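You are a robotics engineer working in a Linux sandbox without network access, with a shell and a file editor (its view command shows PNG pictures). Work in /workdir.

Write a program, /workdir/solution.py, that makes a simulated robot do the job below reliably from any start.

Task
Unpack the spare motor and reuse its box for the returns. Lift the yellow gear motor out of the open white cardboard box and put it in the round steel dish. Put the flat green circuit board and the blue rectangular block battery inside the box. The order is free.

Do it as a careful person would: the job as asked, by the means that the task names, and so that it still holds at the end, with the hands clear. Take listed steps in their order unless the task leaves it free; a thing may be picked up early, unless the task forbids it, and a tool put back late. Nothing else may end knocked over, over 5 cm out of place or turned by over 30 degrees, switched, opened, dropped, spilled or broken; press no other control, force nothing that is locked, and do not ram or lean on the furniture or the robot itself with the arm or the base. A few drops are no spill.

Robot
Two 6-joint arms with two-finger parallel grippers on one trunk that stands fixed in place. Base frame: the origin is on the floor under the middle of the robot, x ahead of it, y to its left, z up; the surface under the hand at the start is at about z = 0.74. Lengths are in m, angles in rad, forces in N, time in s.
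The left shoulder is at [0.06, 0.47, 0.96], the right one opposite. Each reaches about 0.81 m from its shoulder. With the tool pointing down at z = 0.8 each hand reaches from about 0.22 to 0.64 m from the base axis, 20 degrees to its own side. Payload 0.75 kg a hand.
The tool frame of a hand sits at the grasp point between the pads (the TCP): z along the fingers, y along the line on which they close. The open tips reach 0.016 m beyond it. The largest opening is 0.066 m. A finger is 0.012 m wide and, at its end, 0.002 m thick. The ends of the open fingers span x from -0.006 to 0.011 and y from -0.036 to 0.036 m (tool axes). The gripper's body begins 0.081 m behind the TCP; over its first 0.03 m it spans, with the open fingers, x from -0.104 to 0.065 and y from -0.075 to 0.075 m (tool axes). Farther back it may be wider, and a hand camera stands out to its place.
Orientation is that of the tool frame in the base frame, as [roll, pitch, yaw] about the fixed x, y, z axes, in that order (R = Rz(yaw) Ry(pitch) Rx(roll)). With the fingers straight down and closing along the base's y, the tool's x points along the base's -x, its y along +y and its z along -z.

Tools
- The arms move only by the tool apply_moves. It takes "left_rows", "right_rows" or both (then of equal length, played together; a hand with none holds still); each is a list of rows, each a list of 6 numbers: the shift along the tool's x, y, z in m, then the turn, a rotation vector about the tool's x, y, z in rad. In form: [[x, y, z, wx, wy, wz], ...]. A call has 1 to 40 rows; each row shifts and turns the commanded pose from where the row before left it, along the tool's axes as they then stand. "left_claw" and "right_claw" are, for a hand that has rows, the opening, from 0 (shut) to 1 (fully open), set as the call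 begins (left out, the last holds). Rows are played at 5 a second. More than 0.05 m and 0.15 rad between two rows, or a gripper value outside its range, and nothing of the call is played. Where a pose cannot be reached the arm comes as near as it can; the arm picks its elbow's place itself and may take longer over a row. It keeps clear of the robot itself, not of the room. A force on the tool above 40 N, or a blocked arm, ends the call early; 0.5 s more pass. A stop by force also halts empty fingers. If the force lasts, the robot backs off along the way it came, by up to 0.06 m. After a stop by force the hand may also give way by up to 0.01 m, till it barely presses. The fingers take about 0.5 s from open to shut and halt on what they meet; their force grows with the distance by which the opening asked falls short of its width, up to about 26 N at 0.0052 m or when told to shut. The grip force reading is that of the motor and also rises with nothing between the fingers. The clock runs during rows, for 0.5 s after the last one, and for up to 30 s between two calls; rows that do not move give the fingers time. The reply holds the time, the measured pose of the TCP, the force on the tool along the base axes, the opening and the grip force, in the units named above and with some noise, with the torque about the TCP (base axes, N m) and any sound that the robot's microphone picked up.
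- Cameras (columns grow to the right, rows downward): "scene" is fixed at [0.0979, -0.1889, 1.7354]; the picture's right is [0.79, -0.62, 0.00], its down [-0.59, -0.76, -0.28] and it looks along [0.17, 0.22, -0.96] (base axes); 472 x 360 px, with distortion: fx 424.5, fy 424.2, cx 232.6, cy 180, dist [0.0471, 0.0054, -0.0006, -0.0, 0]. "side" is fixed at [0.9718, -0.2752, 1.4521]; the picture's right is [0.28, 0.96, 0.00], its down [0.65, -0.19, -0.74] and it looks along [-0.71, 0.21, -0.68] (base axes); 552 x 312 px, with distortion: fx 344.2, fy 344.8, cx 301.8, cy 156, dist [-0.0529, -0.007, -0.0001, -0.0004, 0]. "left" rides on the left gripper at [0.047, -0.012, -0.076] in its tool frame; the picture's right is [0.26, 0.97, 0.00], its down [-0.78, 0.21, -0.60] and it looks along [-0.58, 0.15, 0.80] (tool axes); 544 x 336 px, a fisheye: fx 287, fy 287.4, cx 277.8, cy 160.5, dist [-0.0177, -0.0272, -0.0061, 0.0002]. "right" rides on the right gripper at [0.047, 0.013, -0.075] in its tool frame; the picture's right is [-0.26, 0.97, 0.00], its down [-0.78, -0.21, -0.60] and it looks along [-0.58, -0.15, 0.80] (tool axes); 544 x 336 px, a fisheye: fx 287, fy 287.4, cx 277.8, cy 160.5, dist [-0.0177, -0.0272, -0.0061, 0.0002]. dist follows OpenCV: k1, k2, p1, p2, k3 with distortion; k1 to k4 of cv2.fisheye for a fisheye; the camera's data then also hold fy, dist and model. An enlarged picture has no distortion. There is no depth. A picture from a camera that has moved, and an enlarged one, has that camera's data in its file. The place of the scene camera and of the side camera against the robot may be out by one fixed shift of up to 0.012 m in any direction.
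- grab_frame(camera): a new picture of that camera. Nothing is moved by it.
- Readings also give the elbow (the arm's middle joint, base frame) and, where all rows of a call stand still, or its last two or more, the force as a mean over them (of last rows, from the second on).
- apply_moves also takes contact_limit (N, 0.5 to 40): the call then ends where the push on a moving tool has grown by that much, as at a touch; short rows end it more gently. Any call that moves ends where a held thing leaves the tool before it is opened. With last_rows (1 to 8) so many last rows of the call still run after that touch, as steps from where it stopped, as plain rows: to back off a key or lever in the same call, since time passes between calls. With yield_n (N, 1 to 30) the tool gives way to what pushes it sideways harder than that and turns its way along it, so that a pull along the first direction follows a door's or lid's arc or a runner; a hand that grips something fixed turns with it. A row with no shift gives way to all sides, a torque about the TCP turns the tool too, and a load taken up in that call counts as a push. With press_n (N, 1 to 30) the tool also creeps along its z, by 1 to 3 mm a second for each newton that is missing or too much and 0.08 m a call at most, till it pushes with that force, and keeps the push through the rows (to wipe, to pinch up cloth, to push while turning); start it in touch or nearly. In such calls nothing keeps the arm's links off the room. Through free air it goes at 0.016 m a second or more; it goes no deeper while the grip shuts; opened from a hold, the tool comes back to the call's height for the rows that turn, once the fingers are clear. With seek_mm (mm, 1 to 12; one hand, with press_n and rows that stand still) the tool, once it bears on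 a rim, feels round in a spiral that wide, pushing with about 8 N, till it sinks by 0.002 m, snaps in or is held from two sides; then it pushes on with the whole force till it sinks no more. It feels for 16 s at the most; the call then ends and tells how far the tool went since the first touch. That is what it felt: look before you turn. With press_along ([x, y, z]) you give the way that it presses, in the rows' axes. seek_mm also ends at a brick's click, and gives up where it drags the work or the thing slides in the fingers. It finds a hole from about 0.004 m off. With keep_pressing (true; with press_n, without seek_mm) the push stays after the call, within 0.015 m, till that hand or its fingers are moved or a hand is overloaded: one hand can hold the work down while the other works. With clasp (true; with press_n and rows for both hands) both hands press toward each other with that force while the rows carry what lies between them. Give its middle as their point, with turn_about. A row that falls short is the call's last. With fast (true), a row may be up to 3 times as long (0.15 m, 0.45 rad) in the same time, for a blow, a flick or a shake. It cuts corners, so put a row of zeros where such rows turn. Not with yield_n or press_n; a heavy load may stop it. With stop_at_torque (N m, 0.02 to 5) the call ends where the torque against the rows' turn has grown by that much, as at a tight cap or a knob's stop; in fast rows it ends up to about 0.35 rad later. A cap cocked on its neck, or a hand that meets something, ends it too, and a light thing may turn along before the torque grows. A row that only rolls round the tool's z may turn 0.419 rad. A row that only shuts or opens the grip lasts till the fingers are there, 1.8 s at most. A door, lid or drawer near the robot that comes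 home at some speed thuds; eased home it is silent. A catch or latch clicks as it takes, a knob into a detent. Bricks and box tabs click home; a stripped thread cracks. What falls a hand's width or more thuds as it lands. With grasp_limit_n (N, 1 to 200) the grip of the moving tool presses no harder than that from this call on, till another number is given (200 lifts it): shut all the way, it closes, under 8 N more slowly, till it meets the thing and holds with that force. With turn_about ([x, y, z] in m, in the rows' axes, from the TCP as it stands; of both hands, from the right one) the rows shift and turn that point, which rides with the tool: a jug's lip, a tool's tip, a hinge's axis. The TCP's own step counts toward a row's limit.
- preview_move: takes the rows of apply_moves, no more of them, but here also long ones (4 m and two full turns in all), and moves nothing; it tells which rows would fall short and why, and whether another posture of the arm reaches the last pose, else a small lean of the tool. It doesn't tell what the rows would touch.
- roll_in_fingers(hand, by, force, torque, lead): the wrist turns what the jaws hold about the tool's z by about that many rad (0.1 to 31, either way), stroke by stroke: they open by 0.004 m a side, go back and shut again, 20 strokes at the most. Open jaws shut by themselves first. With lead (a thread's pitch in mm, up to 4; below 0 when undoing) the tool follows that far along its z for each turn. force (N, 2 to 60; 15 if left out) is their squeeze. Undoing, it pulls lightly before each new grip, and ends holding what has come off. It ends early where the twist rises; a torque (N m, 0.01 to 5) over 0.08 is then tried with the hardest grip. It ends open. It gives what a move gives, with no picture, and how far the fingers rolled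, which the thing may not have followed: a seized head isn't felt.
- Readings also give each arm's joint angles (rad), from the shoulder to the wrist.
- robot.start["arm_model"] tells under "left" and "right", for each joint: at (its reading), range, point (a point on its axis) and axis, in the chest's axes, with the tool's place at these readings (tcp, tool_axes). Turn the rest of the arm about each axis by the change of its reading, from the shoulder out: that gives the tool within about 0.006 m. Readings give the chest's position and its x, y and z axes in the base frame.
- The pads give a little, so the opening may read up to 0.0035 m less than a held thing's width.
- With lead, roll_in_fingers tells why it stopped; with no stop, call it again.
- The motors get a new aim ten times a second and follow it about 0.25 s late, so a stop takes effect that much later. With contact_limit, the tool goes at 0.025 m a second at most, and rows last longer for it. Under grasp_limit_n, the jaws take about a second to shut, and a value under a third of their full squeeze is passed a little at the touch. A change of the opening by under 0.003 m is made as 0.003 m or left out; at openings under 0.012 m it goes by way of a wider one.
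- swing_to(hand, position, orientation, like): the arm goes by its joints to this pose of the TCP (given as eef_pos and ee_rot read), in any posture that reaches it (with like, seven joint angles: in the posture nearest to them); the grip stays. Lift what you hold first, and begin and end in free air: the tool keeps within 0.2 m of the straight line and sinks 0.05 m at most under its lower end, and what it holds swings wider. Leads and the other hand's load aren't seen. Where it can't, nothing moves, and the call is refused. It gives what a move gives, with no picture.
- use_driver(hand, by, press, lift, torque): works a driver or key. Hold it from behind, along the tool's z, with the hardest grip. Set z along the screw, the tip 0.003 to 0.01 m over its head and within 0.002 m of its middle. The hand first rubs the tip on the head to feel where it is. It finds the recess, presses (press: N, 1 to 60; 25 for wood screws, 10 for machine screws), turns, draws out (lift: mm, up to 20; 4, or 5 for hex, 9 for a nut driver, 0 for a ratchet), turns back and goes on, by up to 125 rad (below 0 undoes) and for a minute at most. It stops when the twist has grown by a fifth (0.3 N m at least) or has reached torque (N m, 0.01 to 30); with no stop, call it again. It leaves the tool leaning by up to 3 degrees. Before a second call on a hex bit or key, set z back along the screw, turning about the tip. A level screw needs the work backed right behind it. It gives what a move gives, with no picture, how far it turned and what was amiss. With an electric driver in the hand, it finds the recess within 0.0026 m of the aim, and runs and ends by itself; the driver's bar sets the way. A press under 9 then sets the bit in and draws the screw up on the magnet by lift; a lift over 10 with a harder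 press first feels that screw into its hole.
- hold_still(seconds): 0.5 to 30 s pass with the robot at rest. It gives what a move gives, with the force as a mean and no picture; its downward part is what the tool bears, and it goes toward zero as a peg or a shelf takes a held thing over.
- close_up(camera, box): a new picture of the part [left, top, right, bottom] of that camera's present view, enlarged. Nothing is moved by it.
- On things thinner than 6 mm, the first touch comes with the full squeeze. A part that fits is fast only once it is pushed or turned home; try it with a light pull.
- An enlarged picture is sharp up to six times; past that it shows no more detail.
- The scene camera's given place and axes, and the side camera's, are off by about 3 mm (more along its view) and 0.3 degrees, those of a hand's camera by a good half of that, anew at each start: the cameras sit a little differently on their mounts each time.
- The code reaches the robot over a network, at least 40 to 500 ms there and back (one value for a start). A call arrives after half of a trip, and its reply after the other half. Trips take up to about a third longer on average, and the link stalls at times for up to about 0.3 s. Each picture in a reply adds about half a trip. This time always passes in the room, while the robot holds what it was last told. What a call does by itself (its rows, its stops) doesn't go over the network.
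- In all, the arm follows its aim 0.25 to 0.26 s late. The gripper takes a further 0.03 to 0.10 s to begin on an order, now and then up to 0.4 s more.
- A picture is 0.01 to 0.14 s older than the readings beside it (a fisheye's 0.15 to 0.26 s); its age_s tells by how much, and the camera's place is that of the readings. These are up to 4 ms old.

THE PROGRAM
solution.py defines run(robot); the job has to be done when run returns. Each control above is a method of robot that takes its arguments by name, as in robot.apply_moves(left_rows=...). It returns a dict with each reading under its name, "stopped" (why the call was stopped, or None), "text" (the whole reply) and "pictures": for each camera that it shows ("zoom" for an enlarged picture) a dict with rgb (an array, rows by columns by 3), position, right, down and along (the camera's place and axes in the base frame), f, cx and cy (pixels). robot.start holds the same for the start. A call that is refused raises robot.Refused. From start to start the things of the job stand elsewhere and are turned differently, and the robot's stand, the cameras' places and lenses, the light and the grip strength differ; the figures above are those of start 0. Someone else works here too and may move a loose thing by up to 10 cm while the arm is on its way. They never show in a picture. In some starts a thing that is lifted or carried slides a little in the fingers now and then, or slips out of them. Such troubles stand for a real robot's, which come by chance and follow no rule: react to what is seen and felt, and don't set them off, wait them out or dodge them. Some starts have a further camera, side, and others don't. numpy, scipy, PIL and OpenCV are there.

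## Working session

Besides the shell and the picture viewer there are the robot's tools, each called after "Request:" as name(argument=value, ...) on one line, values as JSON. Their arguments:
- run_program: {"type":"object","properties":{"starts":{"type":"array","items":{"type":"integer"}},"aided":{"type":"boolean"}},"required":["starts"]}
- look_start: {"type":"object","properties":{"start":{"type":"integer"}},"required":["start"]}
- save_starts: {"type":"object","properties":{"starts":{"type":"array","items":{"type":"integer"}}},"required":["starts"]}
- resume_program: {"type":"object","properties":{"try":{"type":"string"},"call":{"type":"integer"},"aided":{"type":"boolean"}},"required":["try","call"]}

Start 0 reads:
t: 0.0
left_eef_pos: [0.2888, 0.0278, 1.0846]
left_ee_rot: [3.131, -0.007, 3.138]
left_ft_force: [-1.3, 3.3, -3.0]
left_moment: [-0.03, 0.01, -0.01]
left_grip_width: 0.0661
left_finger_force: 0.0
left_joint angles: [1.093, 0.623, 0.0, 0.553, 0.002, 1.979, 1.091]
left_elbow: [0.163, 0.2718, 1.169]
right_eef_pos: [0.3441, -0.2374, 1.0912]
right_ee_rot: [-3.137, -0.009, -3.14]
right_ft_force: [0.3, 0.6, 0.3]
right_moment: [-0.02, -0.03, -0.01]
right_grip_width: 0.0661
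right_finger_force: 0.1
right_joint angles: [0.686, 0.038, 0.0, 1.421, 0.002, 1.693, 0.682]
right_elbow: [0.1151, -0.425, 1.2569]
chest position: [0.0002, 0.0002, 0.96]
chest axes: [[1.0, 0.0, 0.0], [0.0, 1.0, 0.0], [0.0, 0.0, 1.0]]
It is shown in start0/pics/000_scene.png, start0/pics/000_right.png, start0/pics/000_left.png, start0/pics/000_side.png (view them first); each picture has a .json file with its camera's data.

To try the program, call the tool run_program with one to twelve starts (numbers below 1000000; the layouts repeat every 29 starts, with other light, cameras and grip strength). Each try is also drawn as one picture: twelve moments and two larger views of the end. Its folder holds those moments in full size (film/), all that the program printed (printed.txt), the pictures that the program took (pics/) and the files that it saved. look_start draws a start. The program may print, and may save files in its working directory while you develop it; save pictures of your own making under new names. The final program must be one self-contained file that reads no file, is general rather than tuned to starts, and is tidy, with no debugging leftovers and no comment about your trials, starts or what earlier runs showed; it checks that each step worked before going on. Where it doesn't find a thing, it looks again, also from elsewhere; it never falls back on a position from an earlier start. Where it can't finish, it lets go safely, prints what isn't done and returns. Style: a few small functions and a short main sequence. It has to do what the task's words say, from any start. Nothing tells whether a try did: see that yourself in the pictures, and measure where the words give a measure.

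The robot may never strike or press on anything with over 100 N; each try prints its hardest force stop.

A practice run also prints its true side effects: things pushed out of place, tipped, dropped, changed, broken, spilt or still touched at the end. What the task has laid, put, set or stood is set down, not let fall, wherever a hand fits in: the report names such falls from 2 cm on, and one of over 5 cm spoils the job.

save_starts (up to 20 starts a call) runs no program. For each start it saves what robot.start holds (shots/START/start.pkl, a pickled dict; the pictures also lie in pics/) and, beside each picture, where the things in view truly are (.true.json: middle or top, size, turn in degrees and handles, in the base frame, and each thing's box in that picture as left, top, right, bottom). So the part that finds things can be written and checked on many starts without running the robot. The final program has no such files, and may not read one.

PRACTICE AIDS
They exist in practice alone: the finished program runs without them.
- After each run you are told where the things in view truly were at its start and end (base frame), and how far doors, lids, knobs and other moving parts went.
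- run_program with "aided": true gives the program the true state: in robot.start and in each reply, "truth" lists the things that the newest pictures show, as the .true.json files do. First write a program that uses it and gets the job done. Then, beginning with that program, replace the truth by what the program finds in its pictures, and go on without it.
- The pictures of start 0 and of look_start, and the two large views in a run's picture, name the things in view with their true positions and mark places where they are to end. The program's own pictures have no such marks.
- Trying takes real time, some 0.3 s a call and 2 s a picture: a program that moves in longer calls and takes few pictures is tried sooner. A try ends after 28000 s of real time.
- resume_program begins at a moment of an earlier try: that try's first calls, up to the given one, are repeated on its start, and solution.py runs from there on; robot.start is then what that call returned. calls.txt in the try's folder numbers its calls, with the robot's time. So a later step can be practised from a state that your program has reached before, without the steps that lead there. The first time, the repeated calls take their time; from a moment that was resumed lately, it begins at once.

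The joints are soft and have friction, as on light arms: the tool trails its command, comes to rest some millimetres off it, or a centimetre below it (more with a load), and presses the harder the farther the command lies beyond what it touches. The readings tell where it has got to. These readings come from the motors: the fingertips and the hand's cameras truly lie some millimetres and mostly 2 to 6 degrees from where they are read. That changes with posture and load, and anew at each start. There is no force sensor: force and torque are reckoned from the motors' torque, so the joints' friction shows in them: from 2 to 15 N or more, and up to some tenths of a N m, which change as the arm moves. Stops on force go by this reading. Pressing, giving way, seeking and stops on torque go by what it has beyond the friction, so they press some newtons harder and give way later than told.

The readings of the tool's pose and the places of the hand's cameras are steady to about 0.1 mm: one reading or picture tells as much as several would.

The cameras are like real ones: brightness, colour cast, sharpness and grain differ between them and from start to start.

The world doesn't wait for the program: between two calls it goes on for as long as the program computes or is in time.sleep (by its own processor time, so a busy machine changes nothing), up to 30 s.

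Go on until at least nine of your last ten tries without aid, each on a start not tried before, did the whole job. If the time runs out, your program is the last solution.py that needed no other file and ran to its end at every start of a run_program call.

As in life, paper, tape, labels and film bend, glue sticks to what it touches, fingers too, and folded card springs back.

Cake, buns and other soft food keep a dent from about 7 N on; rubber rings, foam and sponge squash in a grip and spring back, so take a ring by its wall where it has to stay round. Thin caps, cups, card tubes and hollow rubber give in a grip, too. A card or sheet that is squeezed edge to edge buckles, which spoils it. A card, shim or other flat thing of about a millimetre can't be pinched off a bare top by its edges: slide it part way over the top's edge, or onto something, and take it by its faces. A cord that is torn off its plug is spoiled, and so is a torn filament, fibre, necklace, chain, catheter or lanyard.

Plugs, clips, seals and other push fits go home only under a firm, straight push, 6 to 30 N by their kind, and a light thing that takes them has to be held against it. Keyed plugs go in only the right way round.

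```bash
cd /workdir; ls -laR . | head -60; nproc; free -g; python3 -c "import cv2, scipy, numpy; print(cv2.__version__, scipy.__version__, numpy.__version__)"; python3 --version; pip list 2>/dev/null
```

```text
.:
total 16
drwxr-xr-x  4 agent agent 4096 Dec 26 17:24 .
drwxr-xr-x 22 root  root  4096 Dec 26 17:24 ..
drwxr-xr-x  2 agent agent 4096 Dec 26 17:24 pics
drwxr-xr-x  3 agent agent 4096 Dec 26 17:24 start0

./pics:
total 8
drwxr-xr-x 2 agent agent 4096 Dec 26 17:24 .
drwxr-xr-x 4 agent agent 4096 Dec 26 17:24 ..

./start0:
total 12
drwxr-xr-x 3 agent agent 4096 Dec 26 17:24 .
drwxr-xr-x 4 agent agent 4096 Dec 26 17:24 ..
drwxr-xr-x 2 agent agent 4096 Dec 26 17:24 pics

./start0/pics:
total 1144
drwxr-xr-x 2 agent agent   4096 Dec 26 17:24 .
drwxr-xr-x 3 agent agent   4096 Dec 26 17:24 ..
-rw-r--r-- 1 agent agent    276 Jan  1  1970 000_left.json
-rw-r--r-- 1 agent agent 301918 Jan  1  1970 000_left.png
-rw-r--r-- 1 agent agent    277 Jan  1  1970 000_right.json
-rw-r--r-- 1 agent agent 311480 Jan  1  1970 000_right.png
-rw-r--r-- 1 agent agent    275 Jan  1  1970 000_scene.json
-rw-r--r-- 1 agent agent 264660 Jan  1  1970 000_scene.png
-rw-r--r-- 1 agent agent    278 Jan  1  1970 000_side.json
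-rw-r--r-- 1 agent agent 259146 Jan  1  1970 000_side.png
2
               total        used        free      shared  buff/cache   available
Mem:               3           0           3           0           0           3
Swap:              0           0           0
4.12.0 1.16.1 2.3.5
Python 3.13.15
```

View /workdir/start0/pics/000_scene.png

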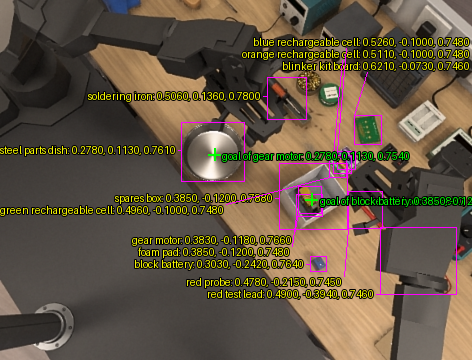

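View /workdir/start0/pics/000_right.png

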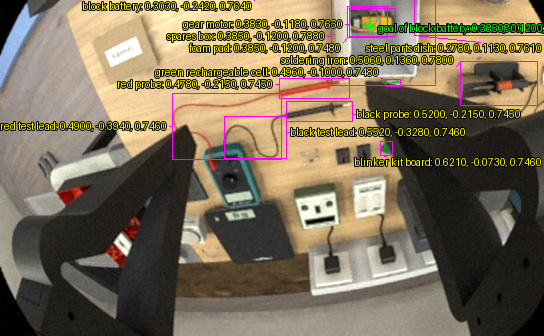

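View /workdir/start0/pics/000_left.png

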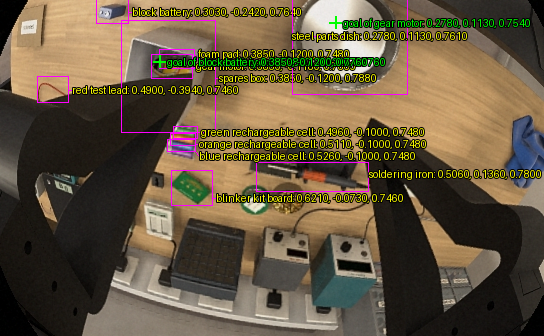

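View /workdir/start0/pics/000_side.png

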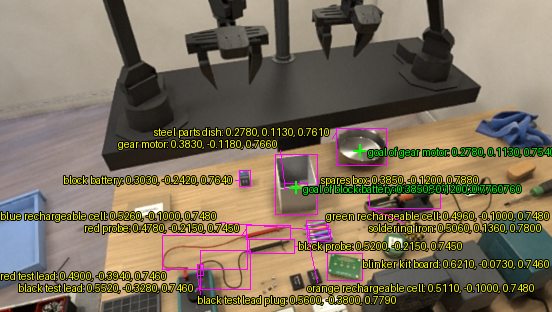

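Request:
save_starts(starts=[0,1,2,3,4,5,6,7,8,9,10,11,12,13,14,15,16,17,18,19])

```text
shots/0: start.pkl, pics/000_scene.true.json, pics/000_right.true.json, pics/000_left.true.json, pics/000_side.true.json
shots/1: start.pkl, pics/000_scene.true.json, pics/000_right.true.json, pics/000_left.true.json, pics/000_side.true.json
shots/2: start.pkl, pics/000_scene.true.json, pics/000_right.true.json, pics/000_left.true.json, pics/000_side.true.json
shots/3: start.pkl, pics/000_scene.true.json, pics/000_right.true.json, pics/000_left.true.json, pics/000_side.true.json
shots/4: start.pkl, pics/000_scene.true.json, pics/000_right.true.json, pics/000_left.true.json, pics/000_side.true.json
shots/5: start.pkl, pics/000_scene.true.json, pics/000_right.true.json, pics/000_left.true.json, pics/000_side.true.json
shots/6: start.pkl, pics/000_scene.true.json, pics/000_right.true.json, pics/000_left.true.json, pics/000_side.true.json
shots/7: start.pkl, pics/000_scene.true.json, pics/000_right.true.json, pics/000_left.true.json, pics/000_side.true.json
shots/8: start.pkl, pics/000_scene.true.json, pics/000_right.true.json, pics/000_left.true.json, pics/000_side.true.json
shots/9: start.pkl, pics/000_scene.true.json, pics/000_right.true.json, pics/000_left.true.json, pics/000_side.true.json
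shots/10: start.pkl, pics/000_scene.true.json, pics/000_right.true.json, pics/000_left.true.json, pics/000_side.true.json
shots/11: start.pkl, pics/000_scene.true.json, pics/000_right.true.json, pics/000_left.true.json, pics/000_side.true.json
shots/12: start.pkl, pics/000_scene.true.json, pics/000_right.true.json, pics/000_left.true.json, pics/000_side.true.json
shots/13: start.pkl, pics/000_scene.true.json, pics/000_right.true.json, pics/000_left.true.json, pics/000_side.true.json
shots/14: start.pkl, pics/000_scene.true.json, pics/000_right.true.json, pics/000_left.true.json, pics/000_side.true.json
shots/15: start.pkl, pics/000_scene.true.json, pics/000_right.true.json, pics/000_left.true.json, pics/000_side.true.json
shots/16: start.pkl, pics/000_scene.true.json, pics/000_right.true.json, pics/000_left.true.json, pics/000_side.true.json
shots/17: start.pkl, pics/000_scene.true.json, pics/000_right.true.json, pics/000_left.true.json, pics/000_side.true.json
shots/18: start.pkl, pics/000_scene.true.json, pics/000_right.true.json, pics/000_left.true.json, pics/000_side.true.json
shots/19: start.pkl, pics/000_scene.true.json, pics/000_right.true.json, pics/000_left.true.json, pics/000_side.true.json
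```

```bash
cd /workdir; cat start0/pics/*.json; ls -R shots | head -40; ls pics | head
```

```text
{"position": [0.2416, 0.0147, 1.1604], "right": [-0.2537, 0.9672, 0.0117], "down": [0.7796, 0.1973, 0.5943], "along": [0.5726, 0.1599, -0.8041], "f": 287.0, "cx": 277.8, "cy": 160.5, "fy": 287.4, "dist": [-0.0177, -0.0272, -0.0061, 0.0002], "model": "fisheye", "age_s": 0.224}{"position": [0.2976, -0.2252, 1.167], "right": [0.2539, 0.9672, -0.0076], "down": [0.7807, -0.2002, 0.592], "along": [0.5711, -0.1562, -0.8059], "f": 287.0, "cx": 277.8, "cy": 160.5, "fy": 287.4, "dist": [-0.0177, -0.0272, -0.0061, 0.0002], "model": "fisheye", "age_s": 0.207}{"position": [0.0979, -0.1889, 1.7354], "right": [0.7877, -0.6161, 0.0], "down": [-0.5914, -0.7561, -0.2803], "along": [0.1727, 0.2208, -0.9599], "f": 424.5, "cx": 232.6, "cy": 180.0, "fy": 424.2, "dist": [0.0471, 0.0054, -0.0006, -0.0, 0], "model": "radial", "age_s": 0.043}{"position": [0.9718, -0.2752, 1.4521], "right": [0.2832, 0.9591, 0.0], "down": [0.6484, -0.1914, -0.7368], "along": [-0.7067, 0.2086, -0.6761], "f": 344.2, "cx": 301.8, "cy": 156.0, "fy": 344.8, "dist": [-0.0529, -0.007, -0.0001, -0.0004, 0], "model": "radial", "age_s": 0.045}shots:
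0
1
10
11
12
13
14
15
16
17
18
19
2
3
4
5
6
7
8
9

shots/0:
pics
start.pkl

shots/0/pics:
000_left.json
000_left.png
000_left.true.json
000_right.json
000_right.png
000_right.true.json
000_scene.json
000_scene.png
000_scene.true.json
000_side.json
000_side.png
000_side.true.json
```

Request:
save_starts(starts=[20,21,22,23,24,25,26,27,28,29,30,31,32,33,34,35,36,37,38,39])

```text
shots/20: start.pkl, pics/000_scene.true.json, pics/000_right.true.json, pics/000_left.true.json, pics/000_side.true.json
shots/21: start.pkl, pics/000_scene.true.json, pics/000_right.true.json, pics/000_left.true.json, pics/000_side.true.json
shots/22: start.pkl, pics/000_scene.true.json, pics/000_right.true.json, pics/000_left.true.json, pics/000_side.true.json
shots/23: start.pkl, pics/000_scene.true.json, pics/000_right.true.json, pics/000_left.true.json, pics/000_side.true.json
shots/24: start.pkl, pics/000_scene.true.json, pics/000_right.true.json, pics/000_left.true.json, pics/000_side.true.json
shots/25: start.pkl, pics/000_scene.true.json, pics/000_right.true.json, pics/000_left.true.json, pics/000_side.true.json
shots/26: start.pkl, pics/000_scene.true.json, pics/000_right.true.json, pics/000_left.true.json, pics/000_side.true.json
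shots/27: start.pkl, pics/000_scene.true.json, pics/000_right.true.json, pics/000_left.true.json, pics/000_side.true.json
shots/28: start.pkl, pics/000_scene.true.json, pics/000_right.true.json, pics/000_left.true.json, pics/000_side.true.json
shots/29: start.pkl, pics/000_scene.true.json, pics/000_right.true.json, pics/000_left.true.json, pics/000_side.true.json
shots/30: start.pkl, pics/000_scene.true.json, pics/000_right.true.json, pics/000_left.true.json, pics/000_side.true.json
shots/31: start.pkl, pics/000_scene.true.json, pics/000_right.true.json, pics/000_left.true.json, pics/000_side.true.json
shots/32: start.pkl, pics/000_scene.true.json, pics/000_right.true.json, pics/000_left.true.json, pics/000_side.true.json
shots/33: start.pkl, pics/000_scene.true.json, pics/000_right.true.json, pics/000_left.true.json, pics/000_side.true.json
shots/34: start.pkl, pics/000_scene.true.json, pics/000_right.true.json, pics/000_left.true.json, pics/000_side.true.json
shots/35: start.pkl, pics/000_scene.true.json, pics/000_right.true.json, pics/000_left.true.json, pics/000_side.true.json
shots/36: start.pkl, pics/000_scene.true.json, pics/000_right.true.json, pics/000_left.true.json, pics/000_side.true.json
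shots/37: start.pkl, pics/000_scene.true.json, pics/000_right.true.json, pics/000_left.true.json, pics/000_side.true.json
shots/38: start.pkl, pics/000_scene.true.json, pics/000_right.true.json, pics/000_left.true.json, pics/000_side.true.json
shots/39: start.pkl, pics/000_scene.true.json, pics/000_right.true.json, pics/000_left.true.json, pics/000_side.true.json
```

```bash
cd /workdir; cat shots/0/pics/000_scene.true.json; echo; python3 -c "
import pickle, numpy as np
s=pickle.load(open('shots/0/start.pkl','rb'))
for k,v in s.items():
    if k=='pictures':
        for c,p in v.items():
            print(c,{a:(b.shape if a=='rgb' else b) for a,b in p.items()})
    else: print(k,':',v)
"
```

```text
{"time_s": 0.0, "things": [{"name": "gear motor", "centre": [0.383, -0.118, 0.766], "size": [0.029, 0.071, 0.024], "yaw": 173.0, "tilt": 0, "foot_top_z": [0.754, 0.778], "box": [298, 186, 321, 213]}, {"name": "parts dish", "top": [0.278, 0.113, 0.754], "size": [0.094, 0.094], "yaw": -13.0}, {"name": "blinker kit board", "centre": [0.621, -0.073, 0.746], "size": [0.07, 0.05, 0.012], "yaw": -120.0, "tilt": 0, "foot_top_z": [0.74, 0.752], "box": [354, 115, 381, 144]}, {"name": "spares box", "centre": [0.385, -0.12, 0.788], "size": [0.11, 0.09, 0.097], "yaw": 173.0, "tilt": 0, "foot_top_z": [0.74, 0.837], "box": [279, 163, 347, 229]}, {"name": "block battery", "centre": [0.303, -0.242, 0.764], "size": [0.026, 0.018, 0.048], "yaw": 82.0, "tilt": 0, "foot_top_z": [0.74, 0.788], "box": [310, 256, 326, 271]}, {"name": "steel parts dish", "centre": [0.278, 0.113, 0.761], "size": [0.15, 0.146, 0.042], "yaw": -13.0, "tilt": 0, "foot_top_z": [0.74, 0.782], "box": [181, 122, 244, 181]}, {"name": "foam pad", "centre": [0.385, -0.12, 0.748], "size": [0.034, 0.058, 0.012], "yaw": 173.0, "tilt":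 0, "foot_top_z": [0.742, 0.754], "box": [296, 194, 322, 216]}, {"name": "red probe", "centre": [0.478, -0.215, 0.745], "size": [0.11, 0.015, 0.01], "yaw": -90.0, "tilt": 0, "foot_top_z": [0.74, 0.75], "handles": [[0.478, -0.23, 0.745]], "box": [348, 191, 382, 228]}, {"name": "black probe", "centre": [0.52, -0.215, 0.745], "size": [0.11, 0.015, 0.01], "yaw": -90.0, "tilt": 0, "foot_top_z": [0.74, 0.75], "handles": [[0.52, -0.23, 0.745]]}, {"name": "green rechargeable cell", "centre": [0.496, -0.1, 0.748], "size": [0.05, 0.014, 0.014], "yaw": -90.0, "tilt": 11, "foot_top_z": [0.74, 0.757], "box": [329, 158, 346, 177]}, {"name": "soldering iron", "centre": [0.506, 0.136, 0.78], "size": [0.198, 0.022, 0.022], "yaw": -90.0, "tilt": 9, "foot_top_z": [0.767, 0.793], "handles": [[0.506, 0.163, 0.78]], "box": [267, 77, 306, 119]}, {"name": "orange rechargeable cell", "centre": [0.511, -0.1, 0.748], "size": [0.05, 0.014, 0.014], "yaw": -90.0, "tilt": 15, "foot_top_z": [0.74, 0.757], "box": [333, 155, 351, 173]}, {"name": "black test lead plug", "centre": [0.56, -0.38, 0.779], "size": [0.009, 0.022, 0.016], "yaw": -90.0, "tilt": 0, "foot_top_z": [0.771, 0.787]}, {"name": "red test lead", "centre": [0.49, -0.394, 0.746], "corners": [[0.478, -0.269, 0.745], [0.478, -0.269, 0.745], [0.466, -0.456, 0.742], [0.504, -0.464, 0.742]], "top_z": 0.783, "box": [380, 227, 456, 294]}, {"name": "blue rechargeable cell", "centre": [0.526, -0.1, 0.748], "size": [0.05, 0.014, 0.014], "yaw": -90.0, "tilt": 15, "foot_top_z": [0.74, 0.757], "box": [337, 151, 355, 169]}, {"name": "black test lead", "centre": [0.552, -0.328, 0.746], "corners": [[0.599, -0.309, 0.742], [0.52, -0.269, 0.745], [0.52, -0.366, 0.746], [0.548, -0.381, 0.78]], "top_z": 0.783}]}
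stopped : None
text : t: 0.0
left_eef_pos: [0.2888, 0.0278, 1.0846]
left_ee_rot: [3.131, -0.007, 3.138]
left_ft_force: [-1.3, 3.3, -3.0]
left_moment: [-0.03, 0.01, -0.01]
left_grip_width: 0.0661
left_finger_force: 0.0
left_joint angles: [1.093, 0.623, 0.0, 0.553, 0.002, 1.979, 1.091]
left_elbow: [0.163, 0.2718, 1.169]
right_eef_pos: [0.3441, -0.2374, 1.0912]
right_ee_rot: [-3.137, -0.009, -3.14]
right_ft_force: [0.3, 0.6, 0.3]
right_moment: [-0.02, -0.03, -0.01]
right_grip_width: 0.0661
right_finger_force: 0.1
right_joint angles: [0.686, 0.038, 0.0, 1.421, 0.002, 1.693, 0.682]
right_elbow: [0.1151, -0.425, 1.2569]
chest position: [0.0002, 0.0002, 0.96]
chest axes: [[1.0, 0.0, 0.0], [0.0, 1.0, 0.0], [0.0, 0.0, 1.0]]
t : 0.0
left_eef_pos : [0.2888, 0.0278, 1.0846]
left_ee_rot : [3.131, -0.007, 3.138]
left_ft_force : [-1.3, 3.3, -3.0]
left_moment : [-0.03, 0.01, -0.01]
left_grip_width : 0.0661
left_finger_force : 0.0
left_joint angles : [1.093, 0.623, 0.0, 0.553, 0.002, 1.979, 1.091]
left_elbow : [0.163, 0.2718, 1.169]
right_eef_pos : [0.3441, -0.2374, 1.0912]
right_ee_rot : [-3.137, -0.009, -3.14]
right_ft_force : [0.3, 0.6, 0.3]
right_moment : [-0.02, -0.03, -0.01]
right_grip_width : 0.0661
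right_finger_force : 0.1
right_joint angles : [0.686, 0.038, 0.0, 1.421, 0.002, 1.693, 0.682]
right_elbow : [0.1151, -0.425, 1.2569]
chest position : [0.0002, 0.0002, 0.96]
chest axes : [[1.0, 0.0, 0.0], [0.0, 1.0, 0.0], [0.0, 0.0, 1.0]]
scene {'position': array([ 0.0979, -0.1889,  1.7354]), 'right': array([ 0.7877, -0.6161,  0.    ]), 'down': array([-0.5914, -0.7561, -0.2803]), 'along': array([ 0.1727,  0.2208, -0.9599]), 'f': 424.5, 'cx': 232.6, 'cy': 180.0, 'fy': 424.2, 'dist': array([ 0.0471,  0.0054, -0.0006, -0.    ,  0.    ]), 'model': 'radial', 'age_s': 0.043, 'rgb': (360, 472, 3)}
right {'position': array([ 0.2976, -0.2252,  1.167 ]), 'right': array([ 0.2539,  0.9672, -0.0076]), 'down': array([ 0.7807, -0.2002,  0.592 ]), 'along': array([ 0.5711, -0.1562, -0.8059]), 'f': 287.0, 'cx': 277.8, 'cy': 160.5, 'fy': 287.4, 'dist': array([-0.0177, -0.0272, -0.0061,  0.0002]), 'model': 'fisheye', 'age_s': 0.207, 'rgb': (336, 544, 3)}
left {'position': array([0.2416, 0.0147, 1.1604]), 'right': array([-0.2537,  0.9672,  0.0117]), 'down': array([0.7796, 0.1973, 0.5943]), 'along': array([ 0.5726,  0.1599, -0.8041]), 'f': 287.0, 'cx': 277.8, 'cy': 160.5, 'fy': 287.4, 'dist': array([-0.0177, -0.0272, -0.0061,  0.0002]), 'model': 'fisheye', 'age_s': 0.224, 'rgb': (336, 544, 3)}
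side {'position': array([ 0.9718, -0.2752,  1.4521]), 'right': array([0.2832, 0.9591, 0.    ]), 'down': array([ 0.6484, -0.1914, -0.7368]), 'along': array([-0.7067,  0.2086, -0.6761]), 'f': 344.2, 'cx': 301.8, 'cy': 156.0, 'fy': 344.8, 'dist': array([-0.0529, -0.007 , -0.0001, -0.0004,  0.    ]), 'model': 'radial', 'age_s': 0.045, 'rgb': (312, 552, 3)}
arm_model : {'left': {'at': [1.09275, 0.62291, 0.0, 0.55275, 0.00209, 1.97885, 1.08996], 'range': [[-3.05433, 3.05433], [-1.81514, 1.22173], [0.0, 0.0], [0.03491, 3.10669], [-3.05433, 3.05433], [-1.8326, 2.19911], [-3.05433, 3.05433]], 'point': [[0.06, 0.47, -0.0481], [0.06, 0.47, 0.0], [0.06, 0.47, 0.0], [0.1628, 0.2716, 0.2089], [0.2477, 0.1077, 0.2859], [0.2901, 0.0258, 0.3244], [0.2893, 0.0269, 0.2196]], 'axis': [[0.0, 0.0, -1.0], [0.8879, 0.46, 0.0], [0.0, 0.0, 0.0], [0.8879, 0.46, 0.0], [-0.4246, 0.8195, -0.3849], [0.8883, 0.4593, -0.0019], [0.0076, -0.0106, 0.9999]], 'slides': [False, False, False, False, False, False, False], 'tcp': [0.2887, 0.0279, 0.1246], 'tool_axes': [[-1.0, 0.0027, 0.0068], [0.0028, 0.9999, 0.0106], [-0.0068, 0.0106, -0.9999]]}, 'right': {'at': [0.68522, 0.0384, 0.0, 1.4207, 0.0014, 1.69332, 0.68312], 'range': [[-3.05433, 3.05433], [-1.81514, 1.22173], [0.0, 0.0], [0.03491, 3.10669], [-3.05433, 3.05433], [-1.8326, 2.19911], [-3.05433, 3.05433]], 'point': [[0.06, -0.47, -0.048], [0.06, -0.47, 0.0], [0.06, -0.47, 0.0], [0.115, -0.425, 0.2975], [0.2689, -0.2993, 0.3198], [0.3459, -0.2364, 0.3309], [0.3449, -0.237, 0.2262]], 'axis': [[0.0, 0.0, 1.0], [-0.6328, 0.7743, 0.0], [0.0, 0.0, 0.0], [-0.6328, 0.7743, 0.0], [0.7695, 0.6288, 0.1114], [-0.6329, 0.7742, 0.0013], [-0.0093, -0.0059, -0.9999]], 'slides': [False, False, False, False, False, False, False], 'tcp': [0.3441, -0.2376, 0.1312], 'tool_axes':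 [[-1.0, -0.0014, 0.0085], [-0.0014, 1.0, -0.0059], [-0.0085, -0.0059, -0.9999]]}}
```

```bash
cd /workdir; mkdir -p dev; cat > dev/common.py <<'EOF'
import pickle, json, os, numpy as np, cv2
def load(s):
    st=pickle.load(open(f'/workdir/shots/{s}/start.pkl','rb'))
    tr={}
    for c in st['pictures']:
        for t in json.load(open(f'/workdir/shots/{s}/pics/000_{c}.true.json'))['things']:
            tr.setdefault(t['name'],t)
    return st,tr
def save(p,rgb): cv2.imwrite(p,cv2.cvtColor(np.ascontiguousarray(rgb),cv2.COLOR_RGB2BGR))
def grid(ims,n):
    h=max(i.shape[0] for i in ims); w=max(i.shape[1] for i in ims)
    ims=[np.pad(i,((0,h-i.shape[0]),(0,w-i.shape[1]),(0,0))) for i in ims]
    while len(ims)%n: ims.append(np.zeros_like(ims[0]))
    return np.vstack([np.hstack(ims[i:i+n]) for i in range(0,len(ims),n)])
EOF
cd dev; python3 -c "
from common import *
names={}
for s in range(40):
    st,tr=load(s)
    print(s,list(st['pictures']),st['pictures']['scene']['position'],st['pictures']['scene']['f'],st['pictures']['scene']['rgb'].shape, st['left_eef_pos'],st['right_eef_pos'])
    for n in tr: names[n]=names.get(n,0)+1
print(names)
"
```

```text
0 ['scene', 'right', 'left', 'side'] [ 0.0979 -0.1889  1.7354] 424.5 (360, 472, 3) [0.2888, 0.0278, 1.0846] [0.3441, -0.2374, 1.0912]
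1 ['scene', 'right', 'left', 'side'] [0.4809 0.1544 2.1555] 477.3 (360, 472, 3) [0.361, 0.2118, 1.0235] [0.2708, -0.1041, 1.0779]
2 ['scene', 'right', 'left', 'side'] [ 0.0612 -0.2135  1.6873] 433.6 (360, 472, 3) [0.2829, 0.0642, 1.0632] [0.3607, -0.2118, 1.0238]
3 ['scene', 'right', 'left', 'side'] [ 0.0615 -0.0111  1.737 ] 373.5 (360, 472, 3) [0.2613, 0.127, 1.0798] [0.3307, -0.1258, 1.0226]
4 ['scene', 'right', 'left', 'side'] [ 0.1596 -0.2101  1.7114] 432.9 (360, 472, 3) [0.3531, 0.0313, 1.0219] [0.3479, -0.2326, 1.0481]
5 ['scene', 'right', 'left', 'side'] [ 0.1384 -0.0751  1.7803] 270.7 (360, 472, 3) [0.3343, 0.1173, 1.0454] [0.3644, -0.2051, 1.0494]
6 ['scene', 'right', 'left', 'side'] [ 0.5014 -0.0813  2.1031] 477.3 (360, 472, 3) [0.4328, 0.3236, 1.0489] [0.3398, -0.0986, 1.0225]
7 ['scene', 'right', 'left', 'side'] [ 0.0965 -0.0747  1.7494] 357.2 (360, 472, 3) [0.3455, 0.0776, 1.0221] [0.2735, -0.2258, 1.1415]
8 ['scene', 'right', 'left', 'side'] [ 0.0493 -0.0028  1.7547] 337.1 (360, 472, 3) [0.3416, 0.0931, 1.0214] [0.3852, -0.3171, 1.0998]
9 ['scene', 'right', 'left', 'side'] [ 0.7141 -0.0211  1.7852] 428.3 (360, 472, 3) [0.3445, 0.082, 1.0219] [0.2815, -0.2153, 1.1512]
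10 ['scene', 'right', 'left', 'side'] [0.403  0.0744 2.0585] 477.3 (360, 472, 3) [0.332, 0.1235, 1.0221] [0.3322, -0.1209, 1.0485]
11 ['scene', 'right', 'left', 'side'] [0.645  0.108  2.0516] 477.3 (360, 472, 3) [0.3316, 0.124, 1.0238] [0.2746, -0.0916, 1.0698]
12 ['scene', 'right', 'left', 'side'] [ 0.3869 -0.1905  1.8414] 336.8 (360, 472, 3) [0.2815, 0.07, 1.0599] [0.3383, -0.2464, 1.0545]
13 ['scene', 'right', 'left', 'side'] [0.1665 0.0953 1.7321] 402.9 (360, 472, 3) [0.3332, 0.1198, 1.0218] [0.323, -0.1443, 1.0231]
14 ['scene', 'right', 'left', 'side'] [ 0.0176 -0.0982  1.7686] 340.7 (360, 472, 3) [0.3703, 0.1953, 1.023] [0.3327, -0.1199, 1.0228]
15 ['scene', 'right', 'left', 'side'] [ 0.2126 -0.1719  1.8354] 310.7 (360, 472, 3) [0.3153, 0.162, 1.0941] [0.3965, -0.4701, 1.0884]
16 ['scene', 'right', 'left', 'side'] [0.3052 0.2868 2.1356] 477.3 (360, 472, 3) [0.3142, 0.1635, 1.0665] [0.3127, -0.1669, 1.0885]
17 ['scene', 'right', 'left', 'side'] [0.0655 0.0331 1.7335] 309.8 (360, 472, 3) [0.3525, 0.0374, 1.0216] [0.2986, -0.1911, 1.1253]
18 ['scene', 'right', 'left', 'side'] [ 0.2386 -0.3049  2.1012] 477.3 (360, 472, 3) [0.3335, 0.1199, 1.0227] [0.3722, -0.1905, 1.023]
19 ['scene', 'right', 'left', 'side'] [-0.0997 -0.1585  2.0068] 477.3 (360, 472, 3) [0.2733, 0.0986, 1.0897] [0.3252, -0.1412, 1.0229]
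20 ['scene', 'right', 'left', 'side'] [ 0.2539 -0.0201  1.7737] 303.7 (360, 472, 3) [0.3529, 0.0323, 1.0204] [0.3346, -0.2518, 1.099]
21 ['scene', 'right', 'left', 'side'] [ 0.0131 -0.2617  1.7134] 403.1 (360, 472, 3) [0.3522, 0.0377, 1.021] [0.309, -0.2825, 1.1114]
22 ['scene', 'right', 'left', 'side'] [ 0.2688 -0.1247  1.8186] 366.1 (360, 472, 3) [0.3737, 0.387, 1.0538] [0.2899, -0.0007, 1.021]
23 ['scene', 'right', 'left', 'side'] [ 0.7107 -0.1084  1.7815] 354.1 (360, 472, 3) [0.2889, 0.0279, 1.0753] [0.2774, -0.2206, 1.1512]
24 ['scene', 'right', 'left', 'side'] [ 0.6189 -0.1436  1.7299] 334.2 (360, 472, 3) [0.289, 0.0275, 1.0587] [0.3948, -0.3634, 1.0891]
25 ['scene', 'right', 'left', 'side'] [0.7203 0.3779 2.1151] 477.3 (360, 472, 3) [0.2806, 0.2167, 1.1264] [0.2874, -0.0391, 1.0597]
26 ['scene', 'right', 'left', 'side'] [ 0.1497 -0.0559  1.7365] 337.5 (360, 472, 3) [0.338, 0.1055, 1.0224] [0.2875, -0.2075, 1.1191]
27 ['scene', 'right', 'left', 'side'] [ 0.3955 -0.1511  1.7948] 366.8 (360, 472, 3) [0.2794, 0.0787, 1.0567] [0.2748, -0.2236, 1.1475]
28 ['scene', 'right', 'left', 'side'] [0.5951 0.1101 1.7403] 323.6 (360, 472, 3) [0.3107, 0.2809, 1.106] [0.2893, -0.0245, 1.0748]
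29 ['scene', 'right', 'left', 'side'] [ 0.0605 -0.2232  1.7226] 462.0 (360, 472, 3) [0.284, 0.0592, 1.0854] [0.314, -0.2761, 1.1437]
30 ['scene', 'right', 'left', 'side'] [0.4273 0.1284 1.8095] 348.6 (360, 472, 3) [0.3123, 0.1674, 1.0852] [0.3408, -0.096, 1.0221]
31 ['scene', 'right', 'left', 'side'] [ 0.0685 -0.1097  2.0701] 477.3 (360, 472, 3) [0.3326, 0.1218, 1.0228] [0.3468, -0.2341, 1.0534]
32 ['scene', 'right', 'left', 'side'] [0.4373 0.1061 2.1317] 477.3 (360, 472, 3) [0.2719, 0.101, 1.0826] [0.3255, -0.1383, 1.0229]
33 ['scene', 'right', 'left', 'side'] [ 0.1231 -0.1874  1.7088] 472.3 (360, 472, 3) [0.3538, 0.0237, 1.0216] [0.3508, -0.2275, 1.0242]
34 ['scene', 'right', 'left', 'side'] [ 0.2169 -0.2238  1.7672] 343.0 (360, 472, 3) [0.3141, 0.1642, 1.071] [0.3229, -0.1445, 1.0235]
35 ['scene', 'right', 'left', 'side'] [ 0.5422 -0.0238  1.7455] 369.5 (360, 472, 3) [0.289, 0.2061, 1.1249] [0.2758, -0.0891, 1.0673]
36 ['scene', 'right', 'left', 'side'] [0.3215 0.0165 1.779 ] 404.3 (360, 472, 3) [0.3432, 0.0874, 1.0221] [0.3042, -0.182, 1.0969]
37 ['scene', 'right', 'left', 'side'] [0.652  0.1647 2.1009] 477.3 (360, 472, 3) [0.3456, 0.0774, 1.0211] [0.303, -0.1843, 1.119]
38 ['scene', 'right', 'left', 'side'] [0.5925 0.2133 1.7627] 386.1 (360, 472, 3) [0.2759, 0.0887, 1.0519] [0.3122, -0.1676, 1.1156]
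39 ['scene', 'right', 'left', 'side'] [ 0.4533 -0.2681  1.655 ] 372.9 (360, 472, 3) [0.2754, 0.0926, 1.0685] [0.2707, -0.1023, 1.0783]
{'gear motor': 40, 'parts dish': 40, 'blinker kit board': 40, 'spares box': 40, 'block battery': 40, 'steel parts dish': 37, 'foam pad': 40, 'red probe': 28, 'black probe': 26, 'green rechargeable cell': 34, 'soldering iron': 34, 'orange rechargeable cell': 29, 'black test lead plug': 18, 'red test lead': 16, 'blue rechargeable cell': 27, 'black test lead': 11, 'iron stand': 26, 'tin of brass wool': 14, 'iron cord': 4, 'reel of solder': 9, 'cell tray': 23, 'red test lead plug': 9, 'purple rechargeable cell': 13, 'chip carrier foam': 1, 'motor axle': 8, 'spares box lid': 5, 'supply lead plug': 2, 'LED lamp board': 2, 'heat dial': 2, 'meter dial': 1, 'new carbon filter': 1, 'push switch bin': 1, 'unmarked spare chip': 1, 'voltage dial': 1}
```

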